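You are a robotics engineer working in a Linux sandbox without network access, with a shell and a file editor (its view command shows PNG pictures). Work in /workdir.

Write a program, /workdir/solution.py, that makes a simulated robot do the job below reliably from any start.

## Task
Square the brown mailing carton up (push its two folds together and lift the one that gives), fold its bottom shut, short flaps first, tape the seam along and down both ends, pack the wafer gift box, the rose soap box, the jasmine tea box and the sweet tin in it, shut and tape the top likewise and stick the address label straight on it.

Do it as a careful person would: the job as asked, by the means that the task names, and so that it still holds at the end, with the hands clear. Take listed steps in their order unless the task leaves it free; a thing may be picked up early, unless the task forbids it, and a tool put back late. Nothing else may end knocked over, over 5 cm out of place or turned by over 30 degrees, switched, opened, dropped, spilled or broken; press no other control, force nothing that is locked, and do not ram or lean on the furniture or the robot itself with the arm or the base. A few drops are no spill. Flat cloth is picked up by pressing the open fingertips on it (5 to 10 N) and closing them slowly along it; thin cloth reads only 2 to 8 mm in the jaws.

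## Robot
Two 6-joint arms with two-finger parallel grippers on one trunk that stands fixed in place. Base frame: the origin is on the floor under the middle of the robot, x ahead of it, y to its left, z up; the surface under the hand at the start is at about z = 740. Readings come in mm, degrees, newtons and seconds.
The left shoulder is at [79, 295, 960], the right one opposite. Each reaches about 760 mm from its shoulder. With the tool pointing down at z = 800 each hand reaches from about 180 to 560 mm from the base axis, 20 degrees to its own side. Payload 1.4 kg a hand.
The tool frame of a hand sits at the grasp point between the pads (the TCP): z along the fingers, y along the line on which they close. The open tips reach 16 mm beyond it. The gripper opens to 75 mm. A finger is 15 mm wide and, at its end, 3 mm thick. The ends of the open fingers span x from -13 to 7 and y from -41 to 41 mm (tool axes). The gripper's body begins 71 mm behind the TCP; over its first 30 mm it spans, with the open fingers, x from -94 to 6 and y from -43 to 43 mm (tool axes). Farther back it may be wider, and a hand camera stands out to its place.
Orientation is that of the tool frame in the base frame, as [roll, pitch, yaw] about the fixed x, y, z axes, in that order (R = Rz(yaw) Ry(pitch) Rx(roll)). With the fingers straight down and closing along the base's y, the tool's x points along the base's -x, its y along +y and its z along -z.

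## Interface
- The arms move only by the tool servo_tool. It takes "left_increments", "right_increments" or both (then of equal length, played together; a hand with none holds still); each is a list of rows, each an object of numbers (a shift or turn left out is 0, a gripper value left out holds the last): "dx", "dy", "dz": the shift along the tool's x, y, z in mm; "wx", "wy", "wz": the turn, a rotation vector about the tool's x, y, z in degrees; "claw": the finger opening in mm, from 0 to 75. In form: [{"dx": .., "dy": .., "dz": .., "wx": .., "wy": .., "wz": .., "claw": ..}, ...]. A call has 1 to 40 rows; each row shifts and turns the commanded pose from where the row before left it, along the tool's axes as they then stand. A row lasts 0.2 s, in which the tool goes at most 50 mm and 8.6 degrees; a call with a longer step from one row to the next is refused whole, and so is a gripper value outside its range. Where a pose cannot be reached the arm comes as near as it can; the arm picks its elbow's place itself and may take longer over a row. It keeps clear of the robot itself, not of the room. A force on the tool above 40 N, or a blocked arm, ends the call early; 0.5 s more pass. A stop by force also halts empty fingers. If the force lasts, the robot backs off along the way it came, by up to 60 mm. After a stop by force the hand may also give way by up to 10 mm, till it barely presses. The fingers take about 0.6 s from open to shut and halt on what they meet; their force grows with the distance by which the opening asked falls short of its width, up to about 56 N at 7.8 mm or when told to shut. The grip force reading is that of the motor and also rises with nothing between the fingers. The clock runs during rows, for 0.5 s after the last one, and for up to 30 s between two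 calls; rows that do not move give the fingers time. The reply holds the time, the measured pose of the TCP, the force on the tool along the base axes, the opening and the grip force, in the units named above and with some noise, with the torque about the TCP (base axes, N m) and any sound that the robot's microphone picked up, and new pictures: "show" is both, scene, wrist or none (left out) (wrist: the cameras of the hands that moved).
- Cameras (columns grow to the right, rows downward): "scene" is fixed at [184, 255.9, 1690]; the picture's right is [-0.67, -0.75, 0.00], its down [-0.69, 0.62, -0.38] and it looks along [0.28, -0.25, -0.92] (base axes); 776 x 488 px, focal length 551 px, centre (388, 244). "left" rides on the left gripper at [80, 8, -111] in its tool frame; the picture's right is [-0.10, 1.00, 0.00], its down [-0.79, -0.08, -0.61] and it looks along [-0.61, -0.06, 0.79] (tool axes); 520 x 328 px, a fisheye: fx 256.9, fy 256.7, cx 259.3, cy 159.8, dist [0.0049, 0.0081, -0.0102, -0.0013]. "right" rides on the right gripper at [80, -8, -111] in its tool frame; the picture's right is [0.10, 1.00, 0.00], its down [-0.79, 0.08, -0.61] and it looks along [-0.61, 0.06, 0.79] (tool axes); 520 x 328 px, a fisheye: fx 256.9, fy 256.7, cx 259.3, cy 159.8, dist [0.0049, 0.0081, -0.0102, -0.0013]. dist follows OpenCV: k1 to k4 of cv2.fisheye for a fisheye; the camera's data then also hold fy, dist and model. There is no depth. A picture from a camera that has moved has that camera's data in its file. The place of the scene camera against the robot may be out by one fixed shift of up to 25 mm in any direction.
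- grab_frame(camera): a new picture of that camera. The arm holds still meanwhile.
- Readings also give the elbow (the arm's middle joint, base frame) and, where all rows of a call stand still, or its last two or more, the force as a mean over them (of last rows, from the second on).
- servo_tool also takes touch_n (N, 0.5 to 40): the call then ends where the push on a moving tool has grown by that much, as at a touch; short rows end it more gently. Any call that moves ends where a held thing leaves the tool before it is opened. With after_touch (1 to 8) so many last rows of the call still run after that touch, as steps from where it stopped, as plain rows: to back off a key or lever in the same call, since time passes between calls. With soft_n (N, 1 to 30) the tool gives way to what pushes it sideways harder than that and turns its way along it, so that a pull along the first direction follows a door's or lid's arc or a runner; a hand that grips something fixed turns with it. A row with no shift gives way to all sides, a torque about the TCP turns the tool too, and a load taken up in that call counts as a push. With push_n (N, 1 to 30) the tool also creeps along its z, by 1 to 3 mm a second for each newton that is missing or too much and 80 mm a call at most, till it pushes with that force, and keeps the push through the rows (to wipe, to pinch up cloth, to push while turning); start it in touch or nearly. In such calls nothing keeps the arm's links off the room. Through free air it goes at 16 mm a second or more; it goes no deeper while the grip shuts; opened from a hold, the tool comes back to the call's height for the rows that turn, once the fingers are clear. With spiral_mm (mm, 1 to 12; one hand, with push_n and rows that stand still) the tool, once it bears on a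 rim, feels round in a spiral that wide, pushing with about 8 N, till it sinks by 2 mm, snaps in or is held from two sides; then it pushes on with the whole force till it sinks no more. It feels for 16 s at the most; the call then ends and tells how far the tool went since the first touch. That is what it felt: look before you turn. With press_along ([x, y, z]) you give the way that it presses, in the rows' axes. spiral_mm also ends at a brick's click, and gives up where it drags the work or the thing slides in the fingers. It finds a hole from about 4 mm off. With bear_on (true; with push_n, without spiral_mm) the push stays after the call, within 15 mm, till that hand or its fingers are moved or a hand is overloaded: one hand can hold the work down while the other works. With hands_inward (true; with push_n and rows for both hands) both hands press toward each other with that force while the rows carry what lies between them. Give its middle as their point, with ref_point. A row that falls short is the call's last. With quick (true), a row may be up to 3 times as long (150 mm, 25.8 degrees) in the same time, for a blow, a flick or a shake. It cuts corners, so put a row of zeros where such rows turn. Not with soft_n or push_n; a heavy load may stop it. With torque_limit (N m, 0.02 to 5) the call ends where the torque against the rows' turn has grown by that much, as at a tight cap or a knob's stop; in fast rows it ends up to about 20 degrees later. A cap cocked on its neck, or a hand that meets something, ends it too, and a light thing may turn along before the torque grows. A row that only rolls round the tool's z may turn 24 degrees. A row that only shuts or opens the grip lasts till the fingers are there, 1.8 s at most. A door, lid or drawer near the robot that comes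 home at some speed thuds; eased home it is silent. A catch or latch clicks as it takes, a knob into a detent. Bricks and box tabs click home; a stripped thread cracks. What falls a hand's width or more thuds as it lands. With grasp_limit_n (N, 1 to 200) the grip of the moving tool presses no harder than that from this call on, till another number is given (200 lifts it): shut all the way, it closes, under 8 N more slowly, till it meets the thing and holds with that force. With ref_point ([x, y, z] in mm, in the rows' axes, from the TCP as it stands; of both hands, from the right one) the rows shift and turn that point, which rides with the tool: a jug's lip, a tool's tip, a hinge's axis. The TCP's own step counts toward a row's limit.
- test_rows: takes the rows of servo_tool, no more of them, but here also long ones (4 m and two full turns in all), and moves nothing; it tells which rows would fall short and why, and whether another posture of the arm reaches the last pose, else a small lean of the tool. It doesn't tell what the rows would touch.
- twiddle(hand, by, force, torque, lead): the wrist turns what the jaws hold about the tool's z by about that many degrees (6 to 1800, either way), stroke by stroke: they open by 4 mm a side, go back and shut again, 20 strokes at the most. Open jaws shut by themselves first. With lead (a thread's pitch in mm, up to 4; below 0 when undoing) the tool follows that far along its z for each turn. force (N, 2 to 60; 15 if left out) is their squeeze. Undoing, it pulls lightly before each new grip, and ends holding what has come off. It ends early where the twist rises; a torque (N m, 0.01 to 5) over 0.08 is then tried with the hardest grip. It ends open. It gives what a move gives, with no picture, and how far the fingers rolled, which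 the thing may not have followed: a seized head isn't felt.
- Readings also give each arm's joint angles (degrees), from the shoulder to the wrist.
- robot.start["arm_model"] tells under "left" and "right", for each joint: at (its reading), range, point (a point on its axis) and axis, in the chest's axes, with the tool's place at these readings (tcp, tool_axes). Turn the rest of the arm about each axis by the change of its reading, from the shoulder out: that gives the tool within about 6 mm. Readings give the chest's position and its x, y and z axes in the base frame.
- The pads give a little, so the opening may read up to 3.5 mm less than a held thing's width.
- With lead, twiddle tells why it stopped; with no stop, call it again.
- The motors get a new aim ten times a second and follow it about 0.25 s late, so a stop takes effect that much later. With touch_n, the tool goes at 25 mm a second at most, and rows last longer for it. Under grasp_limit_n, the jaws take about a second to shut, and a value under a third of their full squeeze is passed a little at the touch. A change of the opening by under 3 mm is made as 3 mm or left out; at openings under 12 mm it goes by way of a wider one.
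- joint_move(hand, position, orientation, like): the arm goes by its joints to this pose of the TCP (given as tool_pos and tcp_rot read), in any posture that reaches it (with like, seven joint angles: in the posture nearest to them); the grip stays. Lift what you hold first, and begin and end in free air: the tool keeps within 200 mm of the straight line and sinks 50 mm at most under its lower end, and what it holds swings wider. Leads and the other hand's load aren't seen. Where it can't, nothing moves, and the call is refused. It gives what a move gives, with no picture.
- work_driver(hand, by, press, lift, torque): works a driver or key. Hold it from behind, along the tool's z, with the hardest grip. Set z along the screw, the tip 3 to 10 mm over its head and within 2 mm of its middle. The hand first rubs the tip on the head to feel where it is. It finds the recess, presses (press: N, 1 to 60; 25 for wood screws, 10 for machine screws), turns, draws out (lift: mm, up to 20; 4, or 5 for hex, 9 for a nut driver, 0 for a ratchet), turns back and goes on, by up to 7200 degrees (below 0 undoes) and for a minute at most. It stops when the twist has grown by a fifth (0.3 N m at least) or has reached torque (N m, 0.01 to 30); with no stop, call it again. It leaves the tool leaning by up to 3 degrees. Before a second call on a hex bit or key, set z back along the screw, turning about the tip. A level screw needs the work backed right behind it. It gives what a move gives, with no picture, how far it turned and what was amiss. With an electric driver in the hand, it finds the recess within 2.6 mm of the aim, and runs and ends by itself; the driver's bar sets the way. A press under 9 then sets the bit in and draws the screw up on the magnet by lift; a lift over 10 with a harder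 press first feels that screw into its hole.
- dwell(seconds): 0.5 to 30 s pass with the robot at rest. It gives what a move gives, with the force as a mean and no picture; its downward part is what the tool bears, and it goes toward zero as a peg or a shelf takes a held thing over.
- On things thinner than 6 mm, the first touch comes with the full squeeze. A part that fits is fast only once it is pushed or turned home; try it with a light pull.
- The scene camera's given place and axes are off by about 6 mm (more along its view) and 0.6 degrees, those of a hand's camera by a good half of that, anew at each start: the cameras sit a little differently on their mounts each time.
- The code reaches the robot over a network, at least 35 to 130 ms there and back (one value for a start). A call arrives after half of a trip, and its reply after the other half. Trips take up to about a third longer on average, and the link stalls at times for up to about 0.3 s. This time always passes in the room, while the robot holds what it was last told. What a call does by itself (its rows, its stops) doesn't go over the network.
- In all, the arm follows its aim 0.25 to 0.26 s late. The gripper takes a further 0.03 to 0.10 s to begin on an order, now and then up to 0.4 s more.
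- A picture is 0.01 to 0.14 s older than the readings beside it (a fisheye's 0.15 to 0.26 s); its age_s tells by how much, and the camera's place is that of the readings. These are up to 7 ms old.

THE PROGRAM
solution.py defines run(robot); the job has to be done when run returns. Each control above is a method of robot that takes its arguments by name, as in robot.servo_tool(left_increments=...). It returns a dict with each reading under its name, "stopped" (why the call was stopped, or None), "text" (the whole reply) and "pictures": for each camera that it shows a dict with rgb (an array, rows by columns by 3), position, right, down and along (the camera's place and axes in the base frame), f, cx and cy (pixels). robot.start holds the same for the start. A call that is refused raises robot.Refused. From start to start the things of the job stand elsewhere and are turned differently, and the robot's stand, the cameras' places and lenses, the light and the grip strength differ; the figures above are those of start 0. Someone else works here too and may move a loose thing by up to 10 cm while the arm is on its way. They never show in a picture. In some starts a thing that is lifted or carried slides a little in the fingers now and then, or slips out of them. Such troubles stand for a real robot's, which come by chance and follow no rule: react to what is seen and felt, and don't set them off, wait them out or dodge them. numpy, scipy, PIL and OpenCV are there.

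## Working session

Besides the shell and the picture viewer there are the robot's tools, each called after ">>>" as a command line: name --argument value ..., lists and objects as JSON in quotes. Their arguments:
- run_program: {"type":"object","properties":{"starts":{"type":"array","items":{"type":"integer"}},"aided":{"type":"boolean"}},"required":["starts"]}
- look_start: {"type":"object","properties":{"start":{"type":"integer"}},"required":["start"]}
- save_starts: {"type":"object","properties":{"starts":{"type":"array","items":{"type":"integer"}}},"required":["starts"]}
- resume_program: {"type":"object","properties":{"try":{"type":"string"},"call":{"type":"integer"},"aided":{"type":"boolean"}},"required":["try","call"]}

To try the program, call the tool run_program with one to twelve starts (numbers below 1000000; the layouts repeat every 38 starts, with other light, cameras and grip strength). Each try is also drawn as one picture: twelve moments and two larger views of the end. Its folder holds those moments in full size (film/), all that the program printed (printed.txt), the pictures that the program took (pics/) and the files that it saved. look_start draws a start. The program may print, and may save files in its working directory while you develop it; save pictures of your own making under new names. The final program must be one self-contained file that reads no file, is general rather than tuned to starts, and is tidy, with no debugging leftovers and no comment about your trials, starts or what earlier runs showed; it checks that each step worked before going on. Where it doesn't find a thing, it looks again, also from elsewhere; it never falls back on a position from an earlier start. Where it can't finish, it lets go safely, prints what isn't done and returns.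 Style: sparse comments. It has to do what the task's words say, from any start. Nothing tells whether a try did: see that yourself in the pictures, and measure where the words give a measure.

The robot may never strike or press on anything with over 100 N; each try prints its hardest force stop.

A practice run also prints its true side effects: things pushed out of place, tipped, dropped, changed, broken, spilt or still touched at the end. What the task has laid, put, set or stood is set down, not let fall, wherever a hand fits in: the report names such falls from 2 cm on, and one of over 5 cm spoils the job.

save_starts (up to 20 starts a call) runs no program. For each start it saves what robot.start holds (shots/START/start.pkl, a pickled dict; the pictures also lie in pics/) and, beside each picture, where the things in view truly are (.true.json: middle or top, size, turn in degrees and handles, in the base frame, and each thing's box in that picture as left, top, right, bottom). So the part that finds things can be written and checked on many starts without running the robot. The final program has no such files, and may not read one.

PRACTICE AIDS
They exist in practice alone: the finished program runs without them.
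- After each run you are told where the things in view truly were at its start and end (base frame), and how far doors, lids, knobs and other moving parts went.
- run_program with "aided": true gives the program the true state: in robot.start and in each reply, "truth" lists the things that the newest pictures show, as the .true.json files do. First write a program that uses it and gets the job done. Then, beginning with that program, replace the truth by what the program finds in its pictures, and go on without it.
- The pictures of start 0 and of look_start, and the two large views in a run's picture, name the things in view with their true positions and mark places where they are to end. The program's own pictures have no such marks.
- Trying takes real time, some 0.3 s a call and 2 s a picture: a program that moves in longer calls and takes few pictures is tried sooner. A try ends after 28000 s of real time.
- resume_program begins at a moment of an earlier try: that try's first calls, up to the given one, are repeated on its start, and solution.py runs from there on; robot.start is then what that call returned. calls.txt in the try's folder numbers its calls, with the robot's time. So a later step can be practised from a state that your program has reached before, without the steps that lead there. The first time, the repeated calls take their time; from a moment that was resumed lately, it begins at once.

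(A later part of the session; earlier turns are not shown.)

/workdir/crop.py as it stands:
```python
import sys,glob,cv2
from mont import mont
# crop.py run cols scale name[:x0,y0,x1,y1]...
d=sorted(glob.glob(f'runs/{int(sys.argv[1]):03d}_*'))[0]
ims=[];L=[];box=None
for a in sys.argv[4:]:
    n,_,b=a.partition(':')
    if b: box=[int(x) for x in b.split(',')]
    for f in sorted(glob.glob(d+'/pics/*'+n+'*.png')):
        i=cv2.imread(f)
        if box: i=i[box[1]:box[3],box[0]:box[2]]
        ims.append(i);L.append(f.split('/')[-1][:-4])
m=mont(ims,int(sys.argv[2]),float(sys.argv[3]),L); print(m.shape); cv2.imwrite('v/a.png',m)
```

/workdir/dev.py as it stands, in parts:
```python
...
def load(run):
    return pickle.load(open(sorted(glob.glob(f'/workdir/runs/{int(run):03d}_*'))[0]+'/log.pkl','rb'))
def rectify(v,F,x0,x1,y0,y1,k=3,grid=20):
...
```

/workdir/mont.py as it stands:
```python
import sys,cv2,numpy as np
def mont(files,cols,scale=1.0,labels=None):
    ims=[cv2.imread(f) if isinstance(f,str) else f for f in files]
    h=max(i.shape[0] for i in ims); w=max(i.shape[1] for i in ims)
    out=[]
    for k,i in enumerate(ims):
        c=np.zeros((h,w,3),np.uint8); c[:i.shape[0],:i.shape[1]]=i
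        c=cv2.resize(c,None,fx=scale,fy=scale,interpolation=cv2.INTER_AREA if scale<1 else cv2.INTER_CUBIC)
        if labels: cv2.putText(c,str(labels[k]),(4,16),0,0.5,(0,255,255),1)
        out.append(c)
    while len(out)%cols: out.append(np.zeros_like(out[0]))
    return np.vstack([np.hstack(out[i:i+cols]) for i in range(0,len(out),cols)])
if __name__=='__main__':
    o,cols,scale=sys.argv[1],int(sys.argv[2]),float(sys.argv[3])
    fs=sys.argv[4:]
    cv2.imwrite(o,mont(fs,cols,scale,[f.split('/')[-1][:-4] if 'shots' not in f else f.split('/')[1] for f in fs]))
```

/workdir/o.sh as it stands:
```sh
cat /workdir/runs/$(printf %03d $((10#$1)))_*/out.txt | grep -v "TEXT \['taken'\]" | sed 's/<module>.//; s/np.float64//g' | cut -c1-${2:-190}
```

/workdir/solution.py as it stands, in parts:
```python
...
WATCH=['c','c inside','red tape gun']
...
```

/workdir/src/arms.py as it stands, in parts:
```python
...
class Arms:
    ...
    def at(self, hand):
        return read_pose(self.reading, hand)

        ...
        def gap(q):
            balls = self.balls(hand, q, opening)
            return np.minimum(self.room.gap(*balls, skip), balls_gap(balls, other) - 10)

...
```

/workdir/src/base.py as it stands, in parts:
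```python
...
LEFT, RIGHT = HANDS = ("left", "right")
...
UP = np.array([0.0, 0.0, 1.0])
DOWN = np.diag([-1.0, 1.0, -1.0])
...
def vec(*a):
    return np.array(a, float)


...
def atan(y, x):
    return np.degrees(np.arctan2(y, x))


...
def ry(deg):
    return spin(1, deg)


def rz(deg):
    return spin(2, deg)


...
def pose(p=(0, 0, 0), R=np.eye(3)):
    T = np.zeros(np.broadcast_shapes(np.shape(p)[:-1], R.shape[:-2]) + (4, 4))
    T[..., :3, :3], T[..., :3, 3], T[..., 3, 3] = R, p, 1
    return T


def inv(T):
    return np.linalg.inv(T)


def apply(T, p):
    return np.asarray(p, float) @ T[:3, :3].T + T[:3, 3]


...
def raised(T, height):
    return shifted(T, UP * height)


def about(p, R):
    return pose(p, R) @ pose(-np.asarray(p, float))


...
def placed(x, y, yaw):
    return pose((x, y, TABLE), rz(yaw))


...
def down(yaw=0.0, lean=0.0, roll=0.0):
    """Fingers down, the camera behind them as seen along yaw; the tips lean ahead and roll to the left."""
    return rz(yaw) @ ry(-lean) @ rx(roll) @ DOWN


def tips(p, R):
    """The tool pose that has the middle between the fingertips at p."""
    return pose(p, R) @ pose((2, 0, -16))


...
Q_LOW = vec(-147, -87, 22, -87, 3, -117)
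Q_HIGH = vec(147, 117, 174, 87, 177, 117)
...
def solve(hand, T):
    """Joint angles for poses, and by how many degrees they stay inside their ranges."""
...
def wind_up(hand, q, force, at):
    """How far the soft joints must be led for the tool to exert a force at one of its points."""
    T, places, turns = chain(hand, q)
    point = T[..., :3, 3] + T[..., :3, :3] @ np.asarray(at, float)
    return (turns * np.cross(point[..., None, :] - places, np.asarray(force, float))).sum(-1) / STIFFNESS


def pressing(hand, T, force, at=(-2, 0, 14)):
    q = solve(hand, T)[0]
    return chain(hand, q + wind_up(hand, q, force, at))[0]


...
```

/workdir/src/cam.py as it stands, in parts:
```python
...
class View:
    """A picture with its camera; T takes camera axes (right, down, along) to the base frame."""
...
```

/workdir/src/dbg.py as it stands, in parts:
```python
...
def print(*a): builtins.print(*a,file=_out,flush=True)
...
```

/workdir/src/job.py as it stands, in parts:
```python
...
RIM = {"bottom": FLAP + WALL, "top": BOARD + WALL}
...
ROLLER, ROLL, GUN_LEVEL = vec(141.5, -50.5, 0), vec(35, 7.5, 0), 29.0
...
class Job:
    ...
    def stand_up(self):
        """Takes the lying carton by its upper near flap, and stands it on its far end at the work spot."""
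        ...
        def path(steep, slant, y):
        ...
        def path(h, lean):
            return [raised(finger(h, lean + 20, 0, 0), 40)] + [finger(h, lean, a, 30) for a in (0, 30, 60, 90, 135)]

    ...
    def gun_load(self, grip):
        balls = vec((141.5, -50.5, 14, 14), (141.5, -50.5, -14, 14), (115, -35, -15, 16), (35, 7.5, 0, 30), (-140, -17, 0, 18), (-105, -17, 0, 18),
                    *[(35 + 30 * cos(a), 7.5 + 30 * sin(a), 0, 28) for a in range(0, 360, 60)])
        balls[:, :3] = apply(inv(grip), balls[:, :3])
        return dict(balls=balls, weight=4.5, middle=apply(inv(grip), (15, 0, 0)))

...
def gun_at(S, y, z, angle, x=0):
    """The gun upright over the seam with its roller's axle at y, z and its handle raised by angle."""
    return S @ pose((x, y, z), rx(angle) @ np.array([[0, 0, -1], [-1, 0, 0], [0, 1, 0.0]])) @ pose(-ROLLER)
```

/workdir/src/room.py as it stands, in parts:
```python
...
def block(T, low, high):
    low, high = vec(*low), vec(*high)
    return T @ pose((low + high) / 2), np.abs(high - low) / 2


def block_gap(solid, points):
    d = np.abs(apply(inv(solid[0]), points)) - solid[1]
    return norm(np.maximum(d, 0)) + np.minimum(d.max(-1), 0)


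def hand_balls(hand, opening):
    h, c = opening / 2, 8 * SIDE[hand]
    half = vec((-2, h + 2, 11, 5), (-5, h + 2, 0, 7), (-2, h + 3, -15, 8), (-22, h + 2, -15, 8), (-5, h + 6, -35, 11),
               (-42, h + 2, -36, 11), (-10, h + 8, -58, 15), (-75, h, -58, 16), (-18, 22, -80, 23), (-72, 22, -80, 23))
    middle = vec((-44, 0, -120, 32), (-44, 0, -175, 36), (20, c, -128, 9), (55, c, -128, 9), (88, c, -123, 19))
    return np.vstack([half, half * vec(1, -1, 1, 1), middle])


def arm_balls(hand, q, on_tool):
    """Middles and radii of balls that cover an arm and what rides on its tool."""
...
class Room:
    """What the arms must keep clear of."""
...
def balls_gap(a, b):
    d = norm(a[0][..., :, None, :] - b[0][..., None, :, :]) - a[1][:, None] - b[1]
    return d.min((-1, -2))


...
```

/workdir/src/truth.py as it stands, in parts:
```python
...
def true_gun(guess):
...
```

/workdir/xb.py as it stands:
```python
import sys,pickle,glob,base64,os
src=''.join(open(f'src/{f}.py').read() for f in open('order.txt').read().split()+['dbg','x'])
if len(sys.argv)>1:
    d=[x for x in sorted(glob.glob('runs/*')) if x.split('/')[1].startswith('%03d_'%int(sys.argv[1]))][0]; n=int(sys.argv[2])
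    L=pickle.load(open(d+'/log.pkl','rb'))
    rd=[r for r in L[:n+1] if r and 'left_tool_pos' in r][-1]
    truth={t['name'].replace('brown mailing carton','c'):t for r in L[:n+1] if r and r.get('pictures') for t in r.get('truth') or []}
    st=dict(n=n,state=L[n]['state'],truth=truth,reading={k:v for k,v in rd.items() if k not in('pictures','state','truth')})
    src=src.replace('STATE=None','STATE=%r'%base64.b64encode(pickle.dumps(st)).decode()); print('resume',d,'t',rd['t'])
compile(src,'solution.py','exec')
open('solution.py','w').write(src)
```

>>> resume_program --try "043_start35" --call 84 --aided true

```text
start 35: the program ran to its end; ended at 192 s after 9 calls; force stops 0; side effects: pc gun is still touched; picture: runs/044_start35/film.png
truly, at the start (base frame, mm): wafer gift box middle [528.0, 251.0, 757.0], turned 78.0 degrees; brown mailing carton inside top [383.0, 0.0, 818.0], turned -94.0 degrees; rose soap box middle [658.0, -63.0, 755.0], turned 145.0 degrees; jasmine tea box middle [656.0, 37.0, 759.0], turned -59.0 degrees; sweet tin middle [623.0, -199.0, 757.0], turned 97.0 degrees; address label middle [377.0, 256.0, 815.0], turned -94.0 degrees; brown mailing carton back bottom flap middle [328.0, -146.0, 751.0], turned to 0.0 degrees (shut 90.0, open 0.0); brown mailing carton back wall middle [416.0, -153.0, 751.0], turned to 178.0 degrees (shut 90.0, open 0.0); brown mailing carton front bottom flap middle [339.0, 3.0, 742.0], turned to 0.0 degrees (shut 90.0, open 0.0); brown mailing carton left bottom flap middle [345.0, 33.0, 748.0], turned to 0.0 degrees (shut 90.0, open 0.0); brown mailing carton left wall middle [430.0, 27.0, 748.0], turned to 2.0 degrees (shut 90.0, open 0.0); label feeder middle [403.0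, 254.0, 777.0], turned -94.0 degrees; brown mailing carton back top flap middle [505.0, -160.0, 751.0], turned to 0.0 degrees (shut 90.0, open 0.0); brown mailing carton front top flap middle [516.0, -10.0, 742.0], turned to 0.0 degrees (shut 90.0, open 0.0); brown mailing carton left top flap middle [515.0, 20.0, 748.0], turned to 0.0 degrees (shut 90.0, open 0.0); red tape gun middle [411.0, -414.0, 769.0], turned 6.0 degrees
truly, at the end (base frame, mm): brown mailing carton middle [331.0, -90.0, 866.0], turned -74.0 degrees; wafer gift box middle [528.0, 251.0, 757.0], turned 78.0 degrees; brown mailing carton inside top [405.0, -68.0, 911.0], turned -74.0 degrees; rose soap box middle [658.0, -63.0, 755.0], turned 145.0 degrees; jasmine tea box middle [656.0, 37.0, 759.0], turned -59.0 degrees; address label middle [377.0, 256.0, 815.0], turned -94.0 degrees; red tape gun middle [400.0, -64.0, 1173.0], turned 99.0 degrees; label feeder middle [403.0, 254.0, 777.0], turned -94.0 degrees; brown mailing carton front bottom flap middle [368.0, -79.0, 917.0], turned to 90.3 degrees (shut 90.0, open 0.0); brown mailing carton back bottom flap middle [442.0, -57.0, 917.0], turned to 90.3 degrees (shut 90.0, open 0.0); brown mailing carton left bottom flap middle [386.0, -2.0, 913.0], turned to 90.2 degrees (shut 90.0, open 0.0); brown mailing carton right bottom flap middle [423.0, -134.0, 913.0], turned to 90.2 degrees (shut 90.0, open 0.0); brown mailing carton back wall middle [478.0, -46.0, 866.0], turned to 89.8 degrees (shut 90.0, open 0.0); brown mailing carton left wall middle [375.0, 35.0, 866.0], turned to 90.2 degrees (shut 90.0, open 0.0); yellow t-shirt middle [660.0, 656.0, 762.0], its own corners (two of the hem, then the upper outer ends) [[608.0, 636.0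, 743.0], [665.0, 661.0, 742.0], [688.0, 592.0, 741.0], [625.0, 774.0, 741.0]], the middle of its top edge [708.0, 687.0, 742.0], 22% lying open
truly, parts that move: brown mailing carton back bottom flap turns from 90 (shut) to 0 (open) degrees: 0 at the start, 0 to 90.3 on the way, 90.3 at the end; brown mailing carton back wall turns from 90 (shut) to 0 (open) degrees: 178 at the start, 89.8 to 178 on the way, 89.8 at the end; brown mailing carton front bottom flap turns from 90 (shut) to 0 (open) degrees: 0 at the start, 0 to 90.3 on the way, 90.3 at the end; brown mailing carton left bottom flap turns from 90 (shut) to 0 (open) degrees: 0 at the start, 0 to 90.3 on the way, 90.2 at the end; brown mailing carton left wall turns from 90 (shut) to 0 (open) degrees: 2 at the start, 2 to 90.2 on the way, 90.2 at the end; brown mailing carton back top flap turns from 90 (shut) to 0 (open) degrees: 0 at the start, 0 to 0.7 on the way, 0.7 at the end; brown mailing carton front top flap turns from 90 (shut) to 0 (open) degrees: 0 at the start, -2.6 to 1.6 on the way, 1.6 at the end; brown mailing carton left top flap turns from 90 (shut) to 0 (open) degrees: 0 at the start, 0 to 1.2 on the way, 1.2 at the end
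```

```bash
cd /workdir; ./o.sh 44 | grep -v "^    T"; ls runs/044*/pics | tail -2
```

```text
#85 _run_code/r t 176.7 [ 424 -141 1129] e [ 8  1 50] F [0.8 0.9 1.2] op 21.8
  TEXT ['heard: rip']
   roller [  2.3 -45.5 190.5] read [ -0.7 -42.3 190.5] a 89 axis [-57.3  -0.2  -0.9]
#86 _run_code/r t 178.4 [ 431 -164 1115] e [ 9  3 54] F [0.5 0.8 0.4] op 21.8
  TEXT ['heard: rip']
   roller [  0.8 -20.8 190.4] read [ -2.1 -17.2 191.3] a 104 axis [-57.3   0.9  -0.1]
#87 _run_code/r t 180.0 [ 433 -176 1092] e [ 9  4 54] F [-0.3  0.1  1.5] op 21.8
  TEXT ['heard: rip']
   roller [ -2.1   4.7 190.2] read [ -3.8   9.2 192. ] a 117 axis [-57.3   0.1   0.1]
#88 _run_code/r t 181.3 [ 431 -170 1079] e [10  3 54] F [0.4 0.2 0.9] op 21.8
  TEXT ['heard: rip']
   roller [ -1.4  26.1 189.8] read [ -3.7  32.5 192.4] a 122 axis [-57.3   0.2   0. ]
#89 _run_code/r t 182.6 [ 426 -155 1069] e [ 9  4 56] F [-0.3 -0.4  1.5] op 21.8
  TEXT ['heard: rip']
   roller [ -1.8  52.9 190.3] read [ -5.   57.9 192.8] a 127 axis [-57.3   0.2   0. ]
#90 _run_code/r t 183.8 [ 427 -155 1060] e [10  5 65] F [-1.  -0.2  5.3] op 21.8
   roller [  3.   64.5 193.5] read [ -0.9  68.9 196.4] a 131 axis [-57.3   0.   -2. ]
#91 _run_code/r t 185.1 [ 431 -160 1057] e [15  2 81] F [-3.5 -1.9  6.7] op 21.8
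   roller [ 16.3  67.7 207.2] read [ 11.   73.4 209.3] a 137 axis [-57.    0.9  -6. ]
#92 _run_code/r t 187.4 [ 431 -162 1056] e [ 2 -1  4] F [ 1.7 -1.2 -4.3] op 21.8
   roller [  6.6  73.2 212.8] read [  2.6  78.5 219.1] a 141 axis [-57.3   2.2  -0. ]
#93 _run_code/r t 191.6 [ 399  -56 1233] e [1 0 4] F [-0.3 -1.2 -5.2] op 21.8
  TEXT ['heard: snap']
   roller [  3.4  77.2 301.3] read [  0.4  82.6 304.7] a 99 axis [-57.3   1.3  -0.9]
=== end at call 93
126_scene.json
126_scene.png
```

```bash
cd /workdir
cat > /tmp/s1.py <<'E'
import sys; sys.path.insert(0,'/workdir')
from dev import *
room=Room()
def gl(grip): return Job.gun_load(None,grip)
def right(S,end,a2,gx=-52,beta=0):
    grip=pose((gx,-17.3,0),ry(-beta)@rz(180)@DOWN); top=RIM[end]+2
    P=[(-128,top-60,88),(-124,top+15,85),(-60,top+12,70),(40,top+12,50),(100,top+12,a2+5),(128,top+12,a2),(128,top-52,a2),(121,top-25,a2)]
    T=np.array([gun_at(S,*p)@grip for p in P]); q,sp=solve(RIGHT,T)
    b=arm_balls(RIGHT,q,np.vstack([hand_balls(RIGHT,22),gl(grip)['balls']]))
    g=room.gap(*b)
    return min(sp.min(),g.min()/2),(b[0][4:],b[1]),sp,g
O=[(x,y,yaw,lean) for x,y in ((0,-60),(0,-20),(40,-60),(40,0)) for yaw in range(-180,180,15) for lean in (0,15,30,45)]
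def left(S,end,rb):
    T=np.array([S@tips((x,y,RIM[end]+2),down(yaw,lean)) for x,y,yaw,lean in O]); q,sp=solve(LEFT,T)
    q2=q+wind_up(LEFT,q,-20*UP,(-2,0,14)); sp=np.minimum(sp,np.minimum(q2-Q_LOW,Q_HIGH-q2).min(-1))
    k=np.flatnonzero(sp>0)
    if not len(k): return -99,None
    b=arm_balls(LEFT,q[k],hand_balls(LEFT,50))
    g=balls_gap((b[0][:,None],b[1]),(rb[0][None],rb[1])).min(1)
    e=np.minimum(sp[k]*2,(g-10)/2); i=e.argmax()
    return e[i],O[k[i]]
if __name__=='__main__':
  for end in ('bottom','top'):
    for yaw in (15,30,45,60,75,90):
        print(end,'yaw',yaw,'  y=-200..50')
        for x in (360,410,460,510):
            s=''
            for y in (-200,-150,-100,-50,0,50):
                S=placed(x,y,yaw); e,rb,sp,g=right(S,end,33)
                l,o=left(S,end,rb) if e>-3 else (-99,None)
                s+='%4d/%-4d'%(e,l)
            print('  ',x,s)
E
time python3 /tmp/s1.py
```

```text
bottom yaw 15   y=-200..50
   360   10/-12   11/-10   12/-11   11/-26   10/-34  -11/-99 
   410   20/-20   18/-16   18/-23   17/-23   16/-20  -16/-99 
   460   26/-99   25/-25   23/-31   22/-19    8/-10  -23/-99 
   510   32/-99   30/-36   28/-26   25/-18   -3/-99  -33/-99 
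bottom yaw 30   y=-200..50
   360    8/-6     7/-2     2/-6     2/-12    2/-24    2/-27 
   410   21/-13   13/-8    11/-4    10/-7    11/-13   10/-27 
   460   22/-23   20/-10   18/-10   17/-10   16/-14   15/-28 
   510   23/-99   27/-25   24/-18   23/-14   22/-22   21/-23 
bottom yaw 45   y=-200..50
   360   -9/-99   -9/-99   -9/-99   -9/-99   -9/-99   -9/-99 
   410    8/13    13/9     14/1      6/-5     4/-8     4/-18 
   460   10/1     20/-1    20/-1    13/-3    12/-5    12/-12 
   510   14/-99   21/-12   23/-10   21/-8    19/-4    19/-7  
bottom yaw 60   y=-200..50
   360   -7/-99  -15/-99  -15/-99  -15/-99  -15/-99  -15/-99 
   410   -5/-99    0/28     8/32     8/23     8/10     3/-5  
   460   -4/-99    1/16    11/20    21/17    17/5     11/-4  
   510   -1/-99    5/9     14/13    21/9     21/2     19/-3  
bottom yaw 75   y=-200..50
   360  -22/-99   -8/-99   -8/-99   -9/-99   -9/-99   -9/-99 
   410  -34/-99   -6/-99   -4/-99    2/49    11/49    12/33  
   460  -17/-99   -5/-99   -3/-99    3/44    13/42    21/28  
   510   -5/-99   -3/-99    0/18     8/30     7/32     0/22  
bottom yaw 90   y=-200..50
   360 -102/-99 -102/-99  -28/-99   -5/-99   -3/-99   -3/-99 
   410 -100/-99 -100/-99  -18/-99   -5/-99   -2/53     5/53  
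   460  -98/-99  -99/-99   -5/-99   -4/-99    0/49    -8/-99 
   510 -115/-99 -113/-99  -17/-99  -20/-99  -26/-99  -34/-99 
top yaw 15   y=-200..50
   360   -3/-99   -3/-99   -3/-99   -3/-99   -3/-99   -8/-99 
   410    7/-10    7/-8     7/-17    7/-18    7/-18   -8/-99 
   460    8/-22    8/-22    8/-15    9/-12    9/-4   -15/-99 
   510   16/-99   16/-30   16/-17   16/-6     7/-2   -25/-99 
top yaw 30   y=-200..50
   360  -13/-99  -13/-99  -13/-99  -13/-99  -13/-99  -13/-99 
   410    0/0      2/2      2/2      2/-1     2/-10    2/-24 
   460    1/-10    7/0      7/0      7/-2     7/-11    7/-26 
   510    4/-99    7/-10    7/-10    7/-6     8/-16    8/-17 
top yaw 45   y=-200..50
   360  -14/-99  -13/-99  -13/-99  -13/-99  -13/-99  -13/-99 
   410  -15/-99   -6/-99   -5/-99   -5/-99   -5/-99   -5/-99 
   460  -13/-99   -4/-99    2/6      2/2      2/0      2/-7  
   510   -9/-99   -2/-1     4/1      7/2      7/2      7/0   
top yaw 60   y=-200..50
   360  -54/-99  -23/-99  -15/-99  -15/-99  -15/-99  -15/-99 
   410  -80/-99  -26/-99  -13/-99   -8/-99   -8/-99   -8/-99 
   460  -55/-99  -23/-99  -12/-99   -3/-99    0/9      0/-3  
   510  -31/-99  -18/-99   -9/-99   -1/13     5/9      7/1   
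top yaw 75   y=-200..50
   360  -83/-99  -73/-99  -47/-99  -21/-99  -17/-99  -17/-99 
   410  -82/-99  -81/-99  -57/-99  -23/-99  -11/-99   -3/-99 
   460  -82/-99  -70/-99  -41/-99  -20/-99  -10/-99   -2/29  
   510  -82/-99  -45/-99  -26/-99  -15/-99   -7/-99    0/24  
top yaw 90   y=-200..50
   360  -91/-99  -86/-99  -82/-99  -63/-99  -40/-99  -19/-99 
   410  -93/-99  -93/-99  -83/-99  -86/-99  -36/-99  -18/-99 
   460  -92/-99  -92/-99 -176/-99  -51/-99  -25/-99  -14/-99 
   510 -105/-99 -102/-99  -33/-99  -25/-99  -16/-99  -18/-99 
real	0m3.881s
user	0m3.807s
sys	0m0.200s
```

```bash
cd /workdir; cat > /tmp/s2.py <<'E'
from s1 import *
rng=np.random.default_rng(0)
O=np.array([(x,y,yaw,lean,tw) for x,y in ((0,-30),(15,20),(20,70)) for yaw in range(-180,1,15) for lean in (0,20,35,50,65) for tw in (-135,-90,-45,0,45,90,135)])
TL=np.array([tips((x,y,0),down(yaw,lean)@rz(tw)) for x,y,yaw,lean,tw in O])
hb=hand_balls(LEFT,0)
def left(S,end,rb):
    T=S@pose((0,0,RIM[end]+2))@TL; q,sp=solve(LEFT,T)
    q2=q+wind_up(LEFT,q,-20*UP,(-2,0,14)); sp=np.minimum(sp,np.minimum(q2-Q_LOW,Q_HIGH-q2).min(-1))
    k=np.flatnonzero(sp>2)
    if not len(k): return -99,None
    b=arm_balls(LEFT,q[k],hb)
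    g=balls_gap((b[0][:,None],b[1]),(rb[0][None,1:3],rb[1])).min(1)
    c=(block_gap(block(S,(-79,-109,0),(79,109,RIM[end]+2)),b[0])-b[1])[:,b[1]>10].min(1)
    e=np.minimum(np.minimum(sp[k]*2,(g-10)/2),np.minimum(c*3,room.gap(*b)/2)); i=e.argmax()
    return e[i],O[k[i]]
if __name__=='__main__':
  for end in ('bottom','top'):
    for yaw in (0,15,30,45,60):
        print(end,'yaw',yaw,'  y=-200,-130,-60,10')
        for x in (360,410,460):
            s=''
            for y in (-200,-130,-60,10):
                S=placed(x,y,yaw); R=[]
                for a2,beta in product((12,24,35),(0,20,40)):
                    e,rb,sp,g=right(S,end,a2,beta=beta)
                    l,o=left(S,end,rb) if e>0 else (-99,None)
                    R.append((min(e,l),e,l,a2,beta,str(o)))
                m=max(R); s+='%-44s'%('%d/%d a%d b%d %s'%(m[1:5]+(' '.join(m[5].split()),)))
            print('  ',x,s)
E
cd /tmp; time python3 /tmp/s2.py
```

```text
bottom yaw 0   y=-200,-130,-60,10
   360 4/3 a12 b0 [ 20 70 -30 50 0]                5/3 a12 b0 [ 20 70 -30 50 0]                7/2 a24 b0 [ 15 20 -30 50 0]                -26/-99 a35 b0 None                         
   410 11/5 a12 b0 [ 15 20 -45 50 -45]             12/14 a12 b0 [ 15 20 -45 50 0]              10/-1 a35 b0 [ 20 70 -15 35 45]             -34/-99 a35 b0 None                         
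   460 24/5 a12 b0 [ 15 20 -45 50 -45]             17/15 a12 b0 [ 15 20 -45 50 0]              -1/-99 a35 b0 None                          -45/-99 a35 b0 None                         
bottom yaw 15   y=-200,-130,-60,10
   360 4/5 a12 b0 [ 15 20 -45 50 -45]              4/-1 a12 b0 [ 20 70 -45 50 0]               10/-7 a24 b0 [ 20 70 -45 50 0]              10/-19 a35 b0 [ 20 70 -45 50 0]             
   410 5/3 a12 b0 [ 20 70 -45 35 135]              5/0 a12 b0 [ 20 70 -45 35 135]              16/-5 a24 b0 [ 20 70 -45 50 0]              1/-6 a24 b0 [ 20 70 -45 50 0]               
   460 6/2 a12 b0 [ 20 70 -45 35 135]              6/2 a12 b0 [ 20 70 -30 50 0]                6/4 a12 b0 [ 20 70 -15 65 0]                4/-3 a35 b0 [ 20 70 -30 35 45]              
bottom yaw 30   y=-200,-130,-60,10
   360 9/5 a35 b20 [ 20 70 -135 65 -45]            6/4 a35 b0 [ 15 20 -45 50 0]                3/-2 a35 b0 [ 20 70 -120 65 -45]            3/-12 a35 b0 [ 20 70 -30 65 0]              
   410 4/5 a12 b20 [ 20 70 -135 65 -45]            9/3 a24 b0 [ 15 20 -105 35 -135]            10/3 a35 b0 [ 15 20 -45 50 0]               8/-5 a24 b0 [ 20 70 -45 50 0]               
   460 5/6 a12 b0 [ 15 20 -90 35 90]               5/6 a12 b0 [ 15 20 -90 35 90]               5/0 a12 b0 [ 15 20 -60 65 0]                14/-5 a24 b0 [ 20 70 -45 50 0]              
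bottom yaw 45   y=-200,-130,-60,10
   360 -7/-99 a35 b0 None                          -7/-99 a35 b0 None                          -7/-99 a35 b0 None                          -7/-99 a35 b0 None                          
   410 12/23 a35 b40 [ 15 20 -150 65 -45]          15/16 a35 b0 [ 15 20 -135 65 -45]           10/5 a35 b0 [ 20 70 -135 65 -45]            5/-2 a35 b0 [ 20 70 -120 65 -45]            
   460 24/17 a35 b20 [ 15 20 -150 65 0]            11/10 a24 b20 [ 15 20 -135 65 0]            12/5 a35 b20 [ 20 70 -135 65 -45]           12/2 a35 b0 [ 15 20 -60 35 135]             
bottom yaw 60   y=-200,-130,-60,10
   360 -4/-99 a35 b0 None                          -13/-99 a35 b0 None                         -13/-99 a35 b0 None                         -13/-99 a35 b0 None                         
   410 -2/-99 a35 b20 None                         4/32 a35 b0 [ 0 -30 -150 65 0]              10/29 a35 b0 [ 0 -30 -165 65 0]             10/13 a35 b0 [ 20 70 -165 65 -90]           
   460 10/25 a35 b20 [ 15 20 -150 65 -45]          18/28 a35 b20 [ 15 20 -165 65 0]            19/25 a35 b0 [ 15 20 -165 65 0]             14/9 a35 b20 [ 20 70 -150 65 -90]           
top yaw 0   y=-200,-130,-60,10
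   360 4/-8 a24 b20 [ 20 70 -30 35 -45]            -2/-99 a35 b0 None                          0/-2 a35 b0 [ 15 20 -60 35 90]              -16/-99 a35 b0 None                         
   410 1/2 a24 b0 [ 15 20 -75 35 90]               3/6 a24 b0 [ 15 20 -75 35 90]               8/4 a35 b0 [ 15 20 -30 35 -45]              -25/-99 a35 b0 None                         
   460 16/8 a12 b0 [ 20 70 -30 35 0]               11/20 a12 b0 [ 15 20 -15 35 -45]            8/6 a35 b0 [ 0 -30 -30 35 -90]              -36/-99 a35 b0 None                         
top yaw 15   y=-200,-130,-60,10
   360 1/-15 a35 b20 [ 20 70 -105 65 -45]          1/-23 a35 b20 [ 20 70 -75 50 45]            0/-99 a35 b20 None                          -2/-99 a35 b0 None                          
   410 10/-2 a35 b0 [ 20 70 -120 65 -45]           10/-2 a35 b0 [ 20 70 -120 65 -45]           10/-7 a35 b0 [ 20 70 -30 50 45]             10/-10 a35 b0 [ 20 70 -30 50 0]             
   460 15/-2 a35 b40 [ 0 -30 -30 65 90]            11/-3 a35 b0 [ 20 70 -15 50 0]              12/-1 a35 b0 [ 20 70 -15 50 0]              12/1 a35 b0 [ 15 20 -15 50 -45]             
top yaw 30   y=-200,-130,-60,10
   360 6/2 a35 b40 [ 20 70 -150 65 -45]            1/5 a35 b20 [ 20 70 -135 65 -45]            1/-9 a35 b20 [ 20 70 -120 65 -45]           1/-27 a35 b20 [ 20 70 -90 65 -90]           
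   410 1/5 a35 b20 [ 20 70 -135 65 -45]            4/5 a35 b0 [ 15 20 -45 50 0]                4/5 a35 b0 [ 15 20 -45 50 0]                4/-7 a35 b0 [ 20 70 -120 35 0]              
   460 5/3 a24 b20 [ 20 70 -135 65 -45]            10/6 a35 b0 [ 15 20 -45 50 0]               10/2 a35 b0 [ 15 20 -120 50 0]              10/-4 a35 b0 [ 20 70 -120 50 -45]           
top yaw 45   y=-200,-130,-60,10
   360 -12/-99 a35 b0 None                         -12/-99 a35 b40 None                        -12/-99 a35 b40 None                        -7/-99 a35 b40 None                         
   410 12/23 a35 b40 [ 15 20 -150 65 -45]          4/16 a35 b40 [ 15 20 -135 65 -45]           1/5 a35 b20 [ 20 70 -135 65 -45]            1/-9 a35 b20 [ 20 70 -120 65 -45]           
   460 16/16 a35 b40 [ 15 20 -135 65 -45]          12/10 a35 b40 [ 20 70 -150 65 -90]          5/6 a35 b0 [ 15 20 -135 65 0]               5/3 a35 b0 [ 15 20 -45 50 0]                
top yaw 60   y=-200,-130,-60,10
   360 -31/-99 a35 b20 None                        -15/-99 a35 b0 None                         -13/-99 a35 b0 None                         -13/-99 a35 b0 None                         
   410 -2/-99 a35 b20 None                         -2/-99 a35 b20 None                         -2/-99 a35 b20 None                         -2/-99 a35 b20 None                         
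   460 4/24 a35 b40 [ 15 20 -150 65 -45]           11/27 a35 b40 [ 15 20 -150 50 -45]          10/26 a35 b40 [ 15 20 -165 65 0]            3/10 a35 b0 [ 20 70 -150 65 -90]            
real	0m20.564s
user	0m18.611s
sys	0m2.081s
```

```bash
cd /workdir; for r in 001 002 003 012; do ls runs/$r*/pics | grep png | tr '\n' ' '; echo; done; ls v | head -40
```

```text
000_left.png 000_right.png 000_scene.png 001_right.png 001_scene.png 002_right.png 003_right.png 005_right.png 007_right.png 008_right.png 010_right.png 011_right.png 011_scene.png 
a.png
b.pngls: cannot access 'runs/001*/pics': No such file or directory
ls: cannot access 'runs/002*/pics': No such file or directory
ls: cannot access 'runs/003*/pics': No such file or directory
```

```bash
cd /workdir; python3 -c "
from dev import *
L=load(12); G=placed(411,-414,6)
ims=[]
for i,r in enumerate(L[:4]):
    if r and 'right' in r.get('pictures',{}):
        v=View(r['pictures']['right']); print(i,apply(inv(G),v.T[:3,3]))
        if i in(1,2): ims.append(rectify(v,raised(G,29),-60,200,-110,90,2.2))
cv2.imwrite('v/a.png',np.hstack(ims))
"
```

```text
0 [-143.4  314.9  326.9]
1 [-145.3    2.6  267.7]
2 [ 123.4 -110.8  225.6]
3 [ 101.5 -191.6  158.3]
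```

View /workdir/v/a.png

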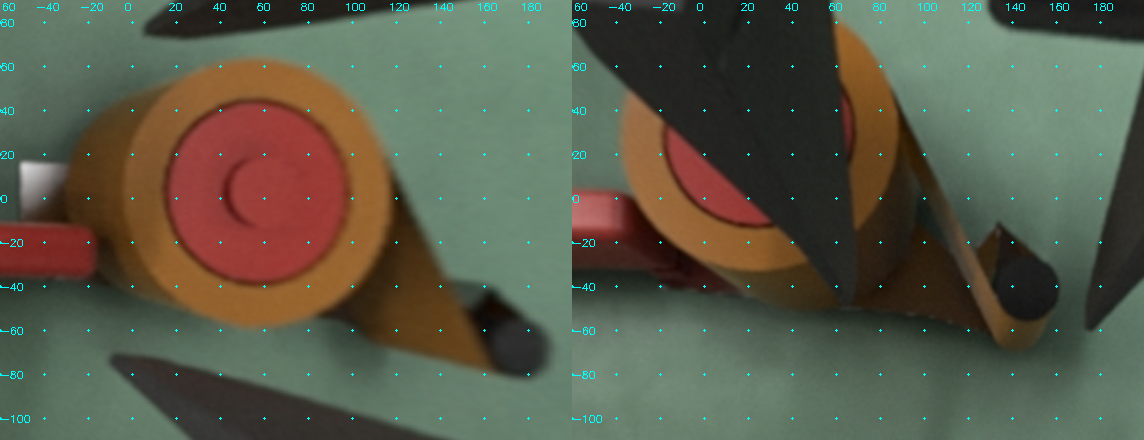

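```bash
cd /workdir; cat > src/x.py <<'E'
def main(j):
    arms=j.arms; S=j.carton
    nominal=pose((-52,-17.3,0),rz(180)@DOWN)
    def gun(): return true_gun(arms.at(RIGHT)@inv(nominal))
    def go(*steps,tilt=0,**k):
        grip=j.g
        path=[pressing(RIGHT,gun_at(S@about((0,y,z),ry(tilt)),y,z,a,j.dx)@grip,S[:3,:3]@vec(0,fy,fz),apply(inv(grip),ROLLER)) for y,z,a,fy,fz in steps]
        arms.go(RIGHT,path,**dict(dict(speed=60,turn=25,rest=1,show='scene'),**k))
        G=inv(S)@gun(); print('   roller',apply(G,ROLLER),'read',apply(inv(S)@arms.at(RIGHT)@inv(grip),ROLLER),'a %.0f'%atan(-G[2,0],-G[1,0]),'axis',G[:3,2]*57.3)
    WATCH[:]=['c inside']
    for y,a in ((-71,132),(-71,142),(-68,150),(-46,148)):
        go((y,190,a,0.5,-5))
    go((-46,190,70,0,-5))
    go((-46,193,70,0,-5),tilt=8); go((-16,193,70,1,-5),tilt=8)
    go((-16,196,70,0,-5),tilt=16); go((14,196,70,1,-5),tilt=16)
    go((14,199,70,0,-5),tilt=26); go((44,199,70,1,-5),tilt=26)
    go((44,190,70,0,-5)); go((44,196,70,0,0))
    go((44,190,70,0,-1.5),(70,190,70,0,-1.5))
    go((70,190,70,0,-2.5),(96,190,70,0,-2.5))
    go((96,200,70,0,0),(96,300,70,0,0),(-60,300,80,0,0))
E
python3 xb.py 43 84
```

```text
resume runs/043_start35 t 174.6
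```

>>> resume_program --try "043_start35" --call 84 --aided true

```text
start 35: the program ran to its end; ended at 212 s after 16 calls; force stops 0; side effects: pc gun is still touched; picture: runs/045_start35/film.png
truly, at the start (base frame, mm): wafer gift box middle [528.0, 251.0, 757.0], turned 78.0 degrees; brown mailing carton inside top [383.0, 0.0, 818.0], turned -94.0 degrees; rose soap box middle [658.0, -63.0, 755.0], turned 145.0 degrees; jasmine tea box middle [656.0, 37.0, 759.0], turned -59.0 degrees; sweet tin middle [623.0, -199.0, 757.0], turned 97.0 degrees; address label middle [377.0, 256.0, 815.0], turned -94.0 degrees; brown mailing carton back bottom flap middle [328.0, -146.0, 751.0], turned to 0.0 degrees (shut 90.0, open 0.0); brown mailing carton back wall middle [416.0, -153.0, 751.0], turned to 178.0 degrees (shut 90.0, open 0.0); brown mailing carton front bottom flap middle [339.0, 3.0, 742.0], turned to 0.0 degrees (shut 90.0, open 0.0); brown mailing carton left bottom flap middle [345.0, 33.0, 748.0], turned to 0.0 degrees (shut 90.0, open 0.0); brown mailing carton left wall middle [430.0, 27.0, 748.0], turned to 2.0 degrees (shut 90.0, open 0.0); label feeder middle [403.0, 254.0, 777.0], turned -94.0 degrees; brown mailing carton back top flap middle [505.0, -160.0, 751.0], turned to 0.0 degrees (shut 90.0, open 0.0); brown mailing carton front top flap middle [516.0, -10.0, 742.0], turned to 0.0 degrees (shut 90.0, open 0.0); brown mailing carton left top flap middle [515.0, 20.0, 748.0], turned to 0.0 degrees (shut 90.0, open 0.0); red tape gun middle [411.0, -414.0, 769.0], turned 6.0 degrees
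truly, at the end (base frame, mm): brown mailing carton middle [330.0, -90.0, 866.0], turned -74.0 degrees; wafer gift box middle [528.0, 251.0, 757.0], turned 78.0 degrees; brown mailing carton inside top [404.0, -68.0, 911.0], turned -74.0 degrees; rose soap box middle [658.0, -63.0, 755.0], turned 145.0 degrees; jasmine tea box middle [656.0, 37.0, 759.0], turned -59.0 degrees; sweet tin middle [623.0, -199.0, 757.0], turned 97.0 degrees; address label middle [377.0, 256.0, 815.0], turned -94.0 degrees; red tape gun middle [424.0, -146.0, 1194.0], turned -67.0 degrees; label feeder middle [403.0, 254.0, 777.0], turned -94.0 degrees; brown mailing carton right bottom flap middle [423.0, -134.0, 913.0], turned to 90.0 degrees (shut 90.0, open 0.0); brown mailing carton front bottom flap middle [367.0, -79.0, 917.0], turned to 90.3 degrees (shut 90.0, open 0.0); brown mailing carton back bottom flap middle [441.0, -57.0, 917.0], turned to 90.3 degrees (shut 90.0, open 0.0); brown mailing carton left bottom flap middle [385.0, -2.0, 913.0], turned to 90.0 degrees (shut 90.0, open 0.0); brown mailing carton back wall middle [477.0, -46.0, 866.0], turned to 89.8 degrees (shut 90.0, open 0.0); brown mailing carton left wall middle [374.0, 35.0, 866.0], turned to 90.2 degrees (shut 90.0, open 0.0); yellow t-shirt middle [660.0, 656.0, 762.0], its own corners (two of the hem, then the upper outer ends) [[608.0, 636.0, 743.0], [665.0, 661.0, 742.0], [688.0, 592.0, 741.0], [625.0, 774.0, 741.0]], the middle of its top edge [708.0, 687.0, 742.0], 22% lying open
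truly, parts that move: brown mailing carton back bottom flap turns from 90 (shut) to 0 (open) degrees: 0 at the start, 0 to 90.3 on the way, 90.3 at the end; brown mailing carton back wall turns from 90 (shut) to 0 (open) degrees: 178 at the start, 89.8 to 178 on the way, 89.8 at the end; brown mailing carton front bottom flap turns from 90 (shut) to 0 (open) degrees: 0 at the start, 0 to 90.3 on the way, 90.3 at the end; brown mailing carton left bottom flap turns from 90 (shut) to 0 (open) degrees: 0 at the start, 0 to 90.3 on the way, 90 at the end; brown mailing carton left wall turns from 90 (shut) to 0 (open) degrees: 2 at the start, 2 to 90.2 on the way, 90.2 at the end; brown mailing carton back top flap turns from 90 (shut) to 0 (open) degrees: 0 at the start, 0 to 2.3 on the way, 2 at the end; brown mailing carton front top flap turns from 90 (shut) to 0 (open) degrees: 0 at the start, -0.2 to 1.4 on the way, 0.1 at the end; brown mailing carton left top flap turns from 90 (shut) to 0 (open) degrees: 0 at the start, 0 to 1.2 on the way, 1.2 at the end
```

```bash
cd /workdir; ./o.sh 45 | grep -v "^    T"; python3 crop.py 45 1 2.5 $(ls runs/045*/pics | grep png | tail -1 | cut -c1-3):350,200,560,380
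```

```text
#85 _run_code/r t 179.3 [ 465 -284 1057] e [ 5  3 34] F [-0.6  0.6  0. ] op 21.8
  TEXT ['heard: rip']
   roller [ -0.4 -70.6 190. ] read [ -2.9 -67.8 191.2] a 131 axis [-57.3   0.4  -0. ]
#86 _run_code/r t 180.8 [ 471 -303 1031] e [ 5  2 31] F [-0.2  0.6  1.5] op 21.8
  TEXT ['heard: rip, snap']
   roller [  2.3 -70.9 193. ] read [ -2.3 -69.4 192.3] a 141 axis [-57.3   0.6  -0.1]
#87 _run_code/r t 182.2 [ 474 -314 1011] e [ 5  0 33] F [-0.7 -0.6  2.6] op 21.8
   roller [  2.4 -74.3 194.5] read [ -0.6 -69.  196.3] a 148 axis [-57.3   0.6  -1. ]
#88 _run_code/r t 183.7 [ 469 -296 1017] e [ 7 -6 36] F [-1.1  0.   2.5] op 21.8
   roller [  8.5 -58.  195.4] read [  3.4 -53.1 195.4] a 147 axis [-57.2   2.6  -1. ]
#89 _run_code/r t 188.8 [ 403  -77 1126] e [ 2  3 39] F [-0.7 -0.2  0.1] op 21.8
  TEXT ['heard: rip, rip']
   roller [  1.9 -45.7 190.8] read [ -3.  -42.5 188.5] a 69 axis [-57.3   0.2  -1. ]
#90 _run_code/r t 190.2 [ 429  -69 1126] e [ 4  3 36] F [-1.2 -0.1  0. ] op 21.8
   roller [  0.6 -47.8 192. ] read [ -3.6 -45.  190.8] a 68 axis [-56.9   1.    7. ]
#91 _run_code/r t 191.9 [ 420  -38 1127] e [ 4 -2 32] F [-1.7 -1.4 -0.3] op 21.8
  TEXT ['heard: rip']
   roller [  1.1 -16.5 192. ] read [ -3.7 -10.4 191.1] a 69 axis [-56.9   0.7   7. ]
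#92 _run_code/r t 193.4 [ 446  -32 1123] e [ 3  3 31] F [ 0.4 -1.4 -0.7] op 21.8
   roller [  0.  -15.5 193.9] read [ -3.6 -13.7 193.7] a 68 axis [-55.4   1.2  14.8]
#93 _run_code/r t 195.2 [ 438   -1 1124] e [ 4 -2 28] F [1.6 1.3 1.5] op 21.8
  TEXT ['heard: rip']
   roller [  2.3  17.3 194. ] read [ -2.7  22.1 194.3] a 69 axis [-55.3  -0.2  14.9]
#94 _run_code/r t 196.6 [ 469    8 1114] e [ 3  3 25] F [-1.8  0.4 -0.3] op 21.8
  TEXT ['heard: rip']
   roller [  2.   15.6 195.9] read [ -2.4  17.8 197.2] a 67 axis [-51.9   0.4  24.2]
#95 _run_code/r t 198.3 [ 460   38 1115] e [ 3 -3 24] F [-2.2 -2.3 -0.5] op 21.8
   roller [  2.5  48.  195.8] read [ -2.2  53.3 197.7] a 68 axis [-51.9   0.6  24.2]
#96 _run_code/r t 200.8 [ 380   11 1127] e [ 3  4 34] F [1.5 1.3 1.2] op 21.8
  TEXT ['heard: rip']
   roller [  4.5  45.2 190.8] read [ -1.2  48.2 189.3] a 69 axis [-57.3   0.2  -1. ]
#97 _run_code/r t 202.4 [ 380   10 1133] e [1 1 0] F [ 0.2  1.1 -6.1] op 21.8
   roller [  4.2  42.1 195.9] read [ -0.5  45.9 195.5] a 68 axis [-57.3   0.4  -1.1]
#98 _run_code/r t 204.3 [ 372   32 1128] e [ 1 -2 10] F [-1.5 -1.2 -6. ] op 21.8
   roller [  2.7  63.8 190.9] read [ -2.1  68.2 190.1] a 68 axis [-57.3  -0.2  -1. ]
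#99 _run_code/r t 206.0 [ 365   56 1127] e [ 1 -3 16] F [-1.  -1.2 -1.9] op 21.8
   roller [  3.1  87.6 190.9] read [ -3.4  92.  190. ] a 68 axis [-57.3  -0.1  -0.9]
#100 _run_code/r t 212.4 [ 418 -122 1247] e [0 3 6] F [ 0.9  1.8 -2.6] op 21.8
  TEXT ['heard: snap']
   roller [  5.2 -59.7 305.3] read [  2.  -57.6 305.9] a 78 axis [-57.2   1.6  -1.9]
=== end at call 100
(450, 525, 3)
```

View /workdir/v/a.png

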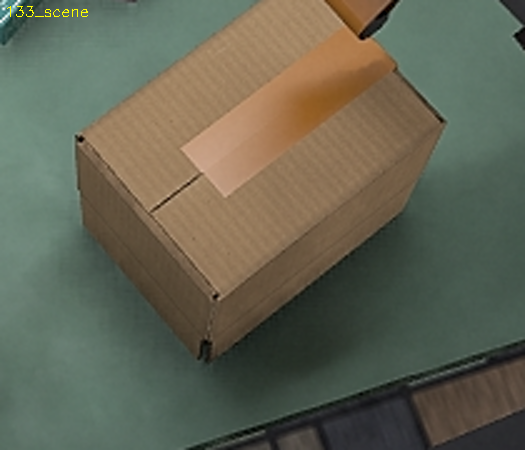

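```bash
cd /workdir; python3 -c "
from dev import *
ims=[]
for run,c in ((43,(402,-69)),(44,(405,-68)),(45,(404,-68))):
    L=load(run); r=[r for r in L if r and 'scene' in r.get('pictures',{})][-1]
    v=View(r['pictures']['scene']); ims.append(rectify(v,raised(placed(*c,16+90),179),-140,140,-60,60,3))
cv2.imwrite('v/a.png',np.vstack(ims)[::1])
"
```

```text
(no output)
```

View /workdir/v/a.png

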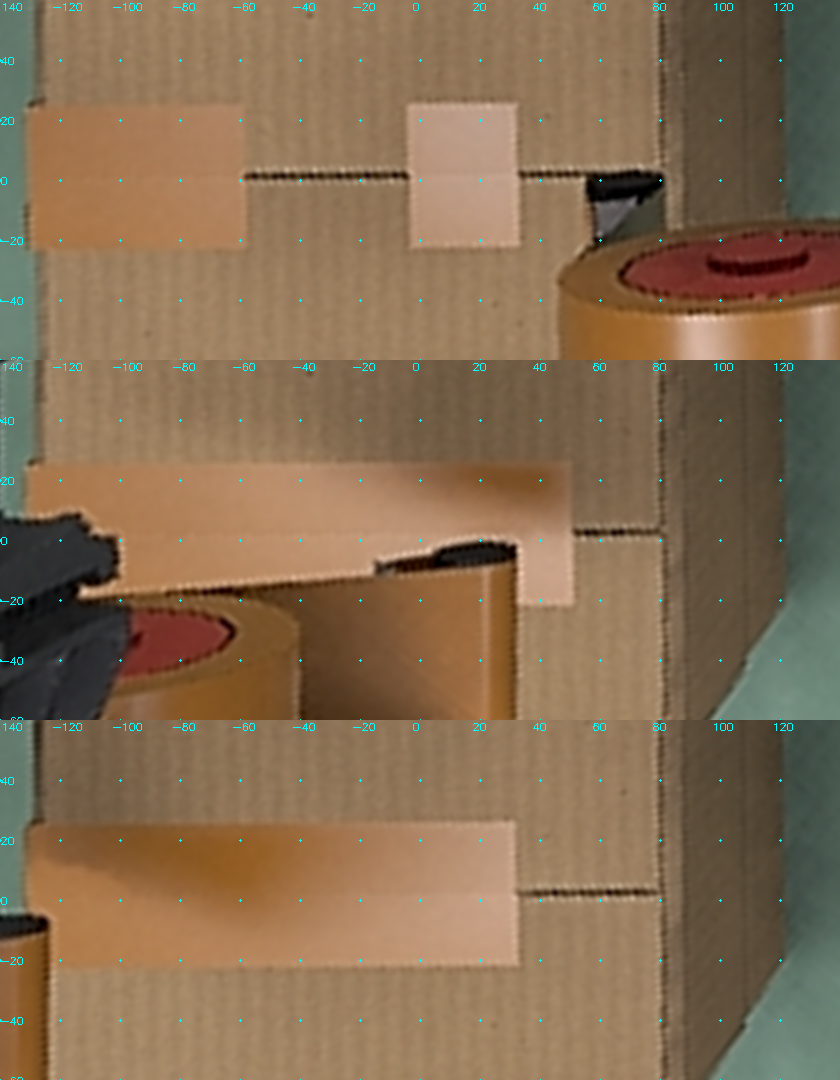

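```bash
cd /workdir
python3 -c "
import cv2
from mont import mont
S=[1,3,6,9,12,15,18,20,23,26,29,33]
cv2.imwrite('v/a.png',mont([cv2.imread(f'shots/{s}/pics/000_scene.png')[40:460,130:700] for s in S],4,0.62,[str(s) for s in S]))"
```

```text
(no output)
```

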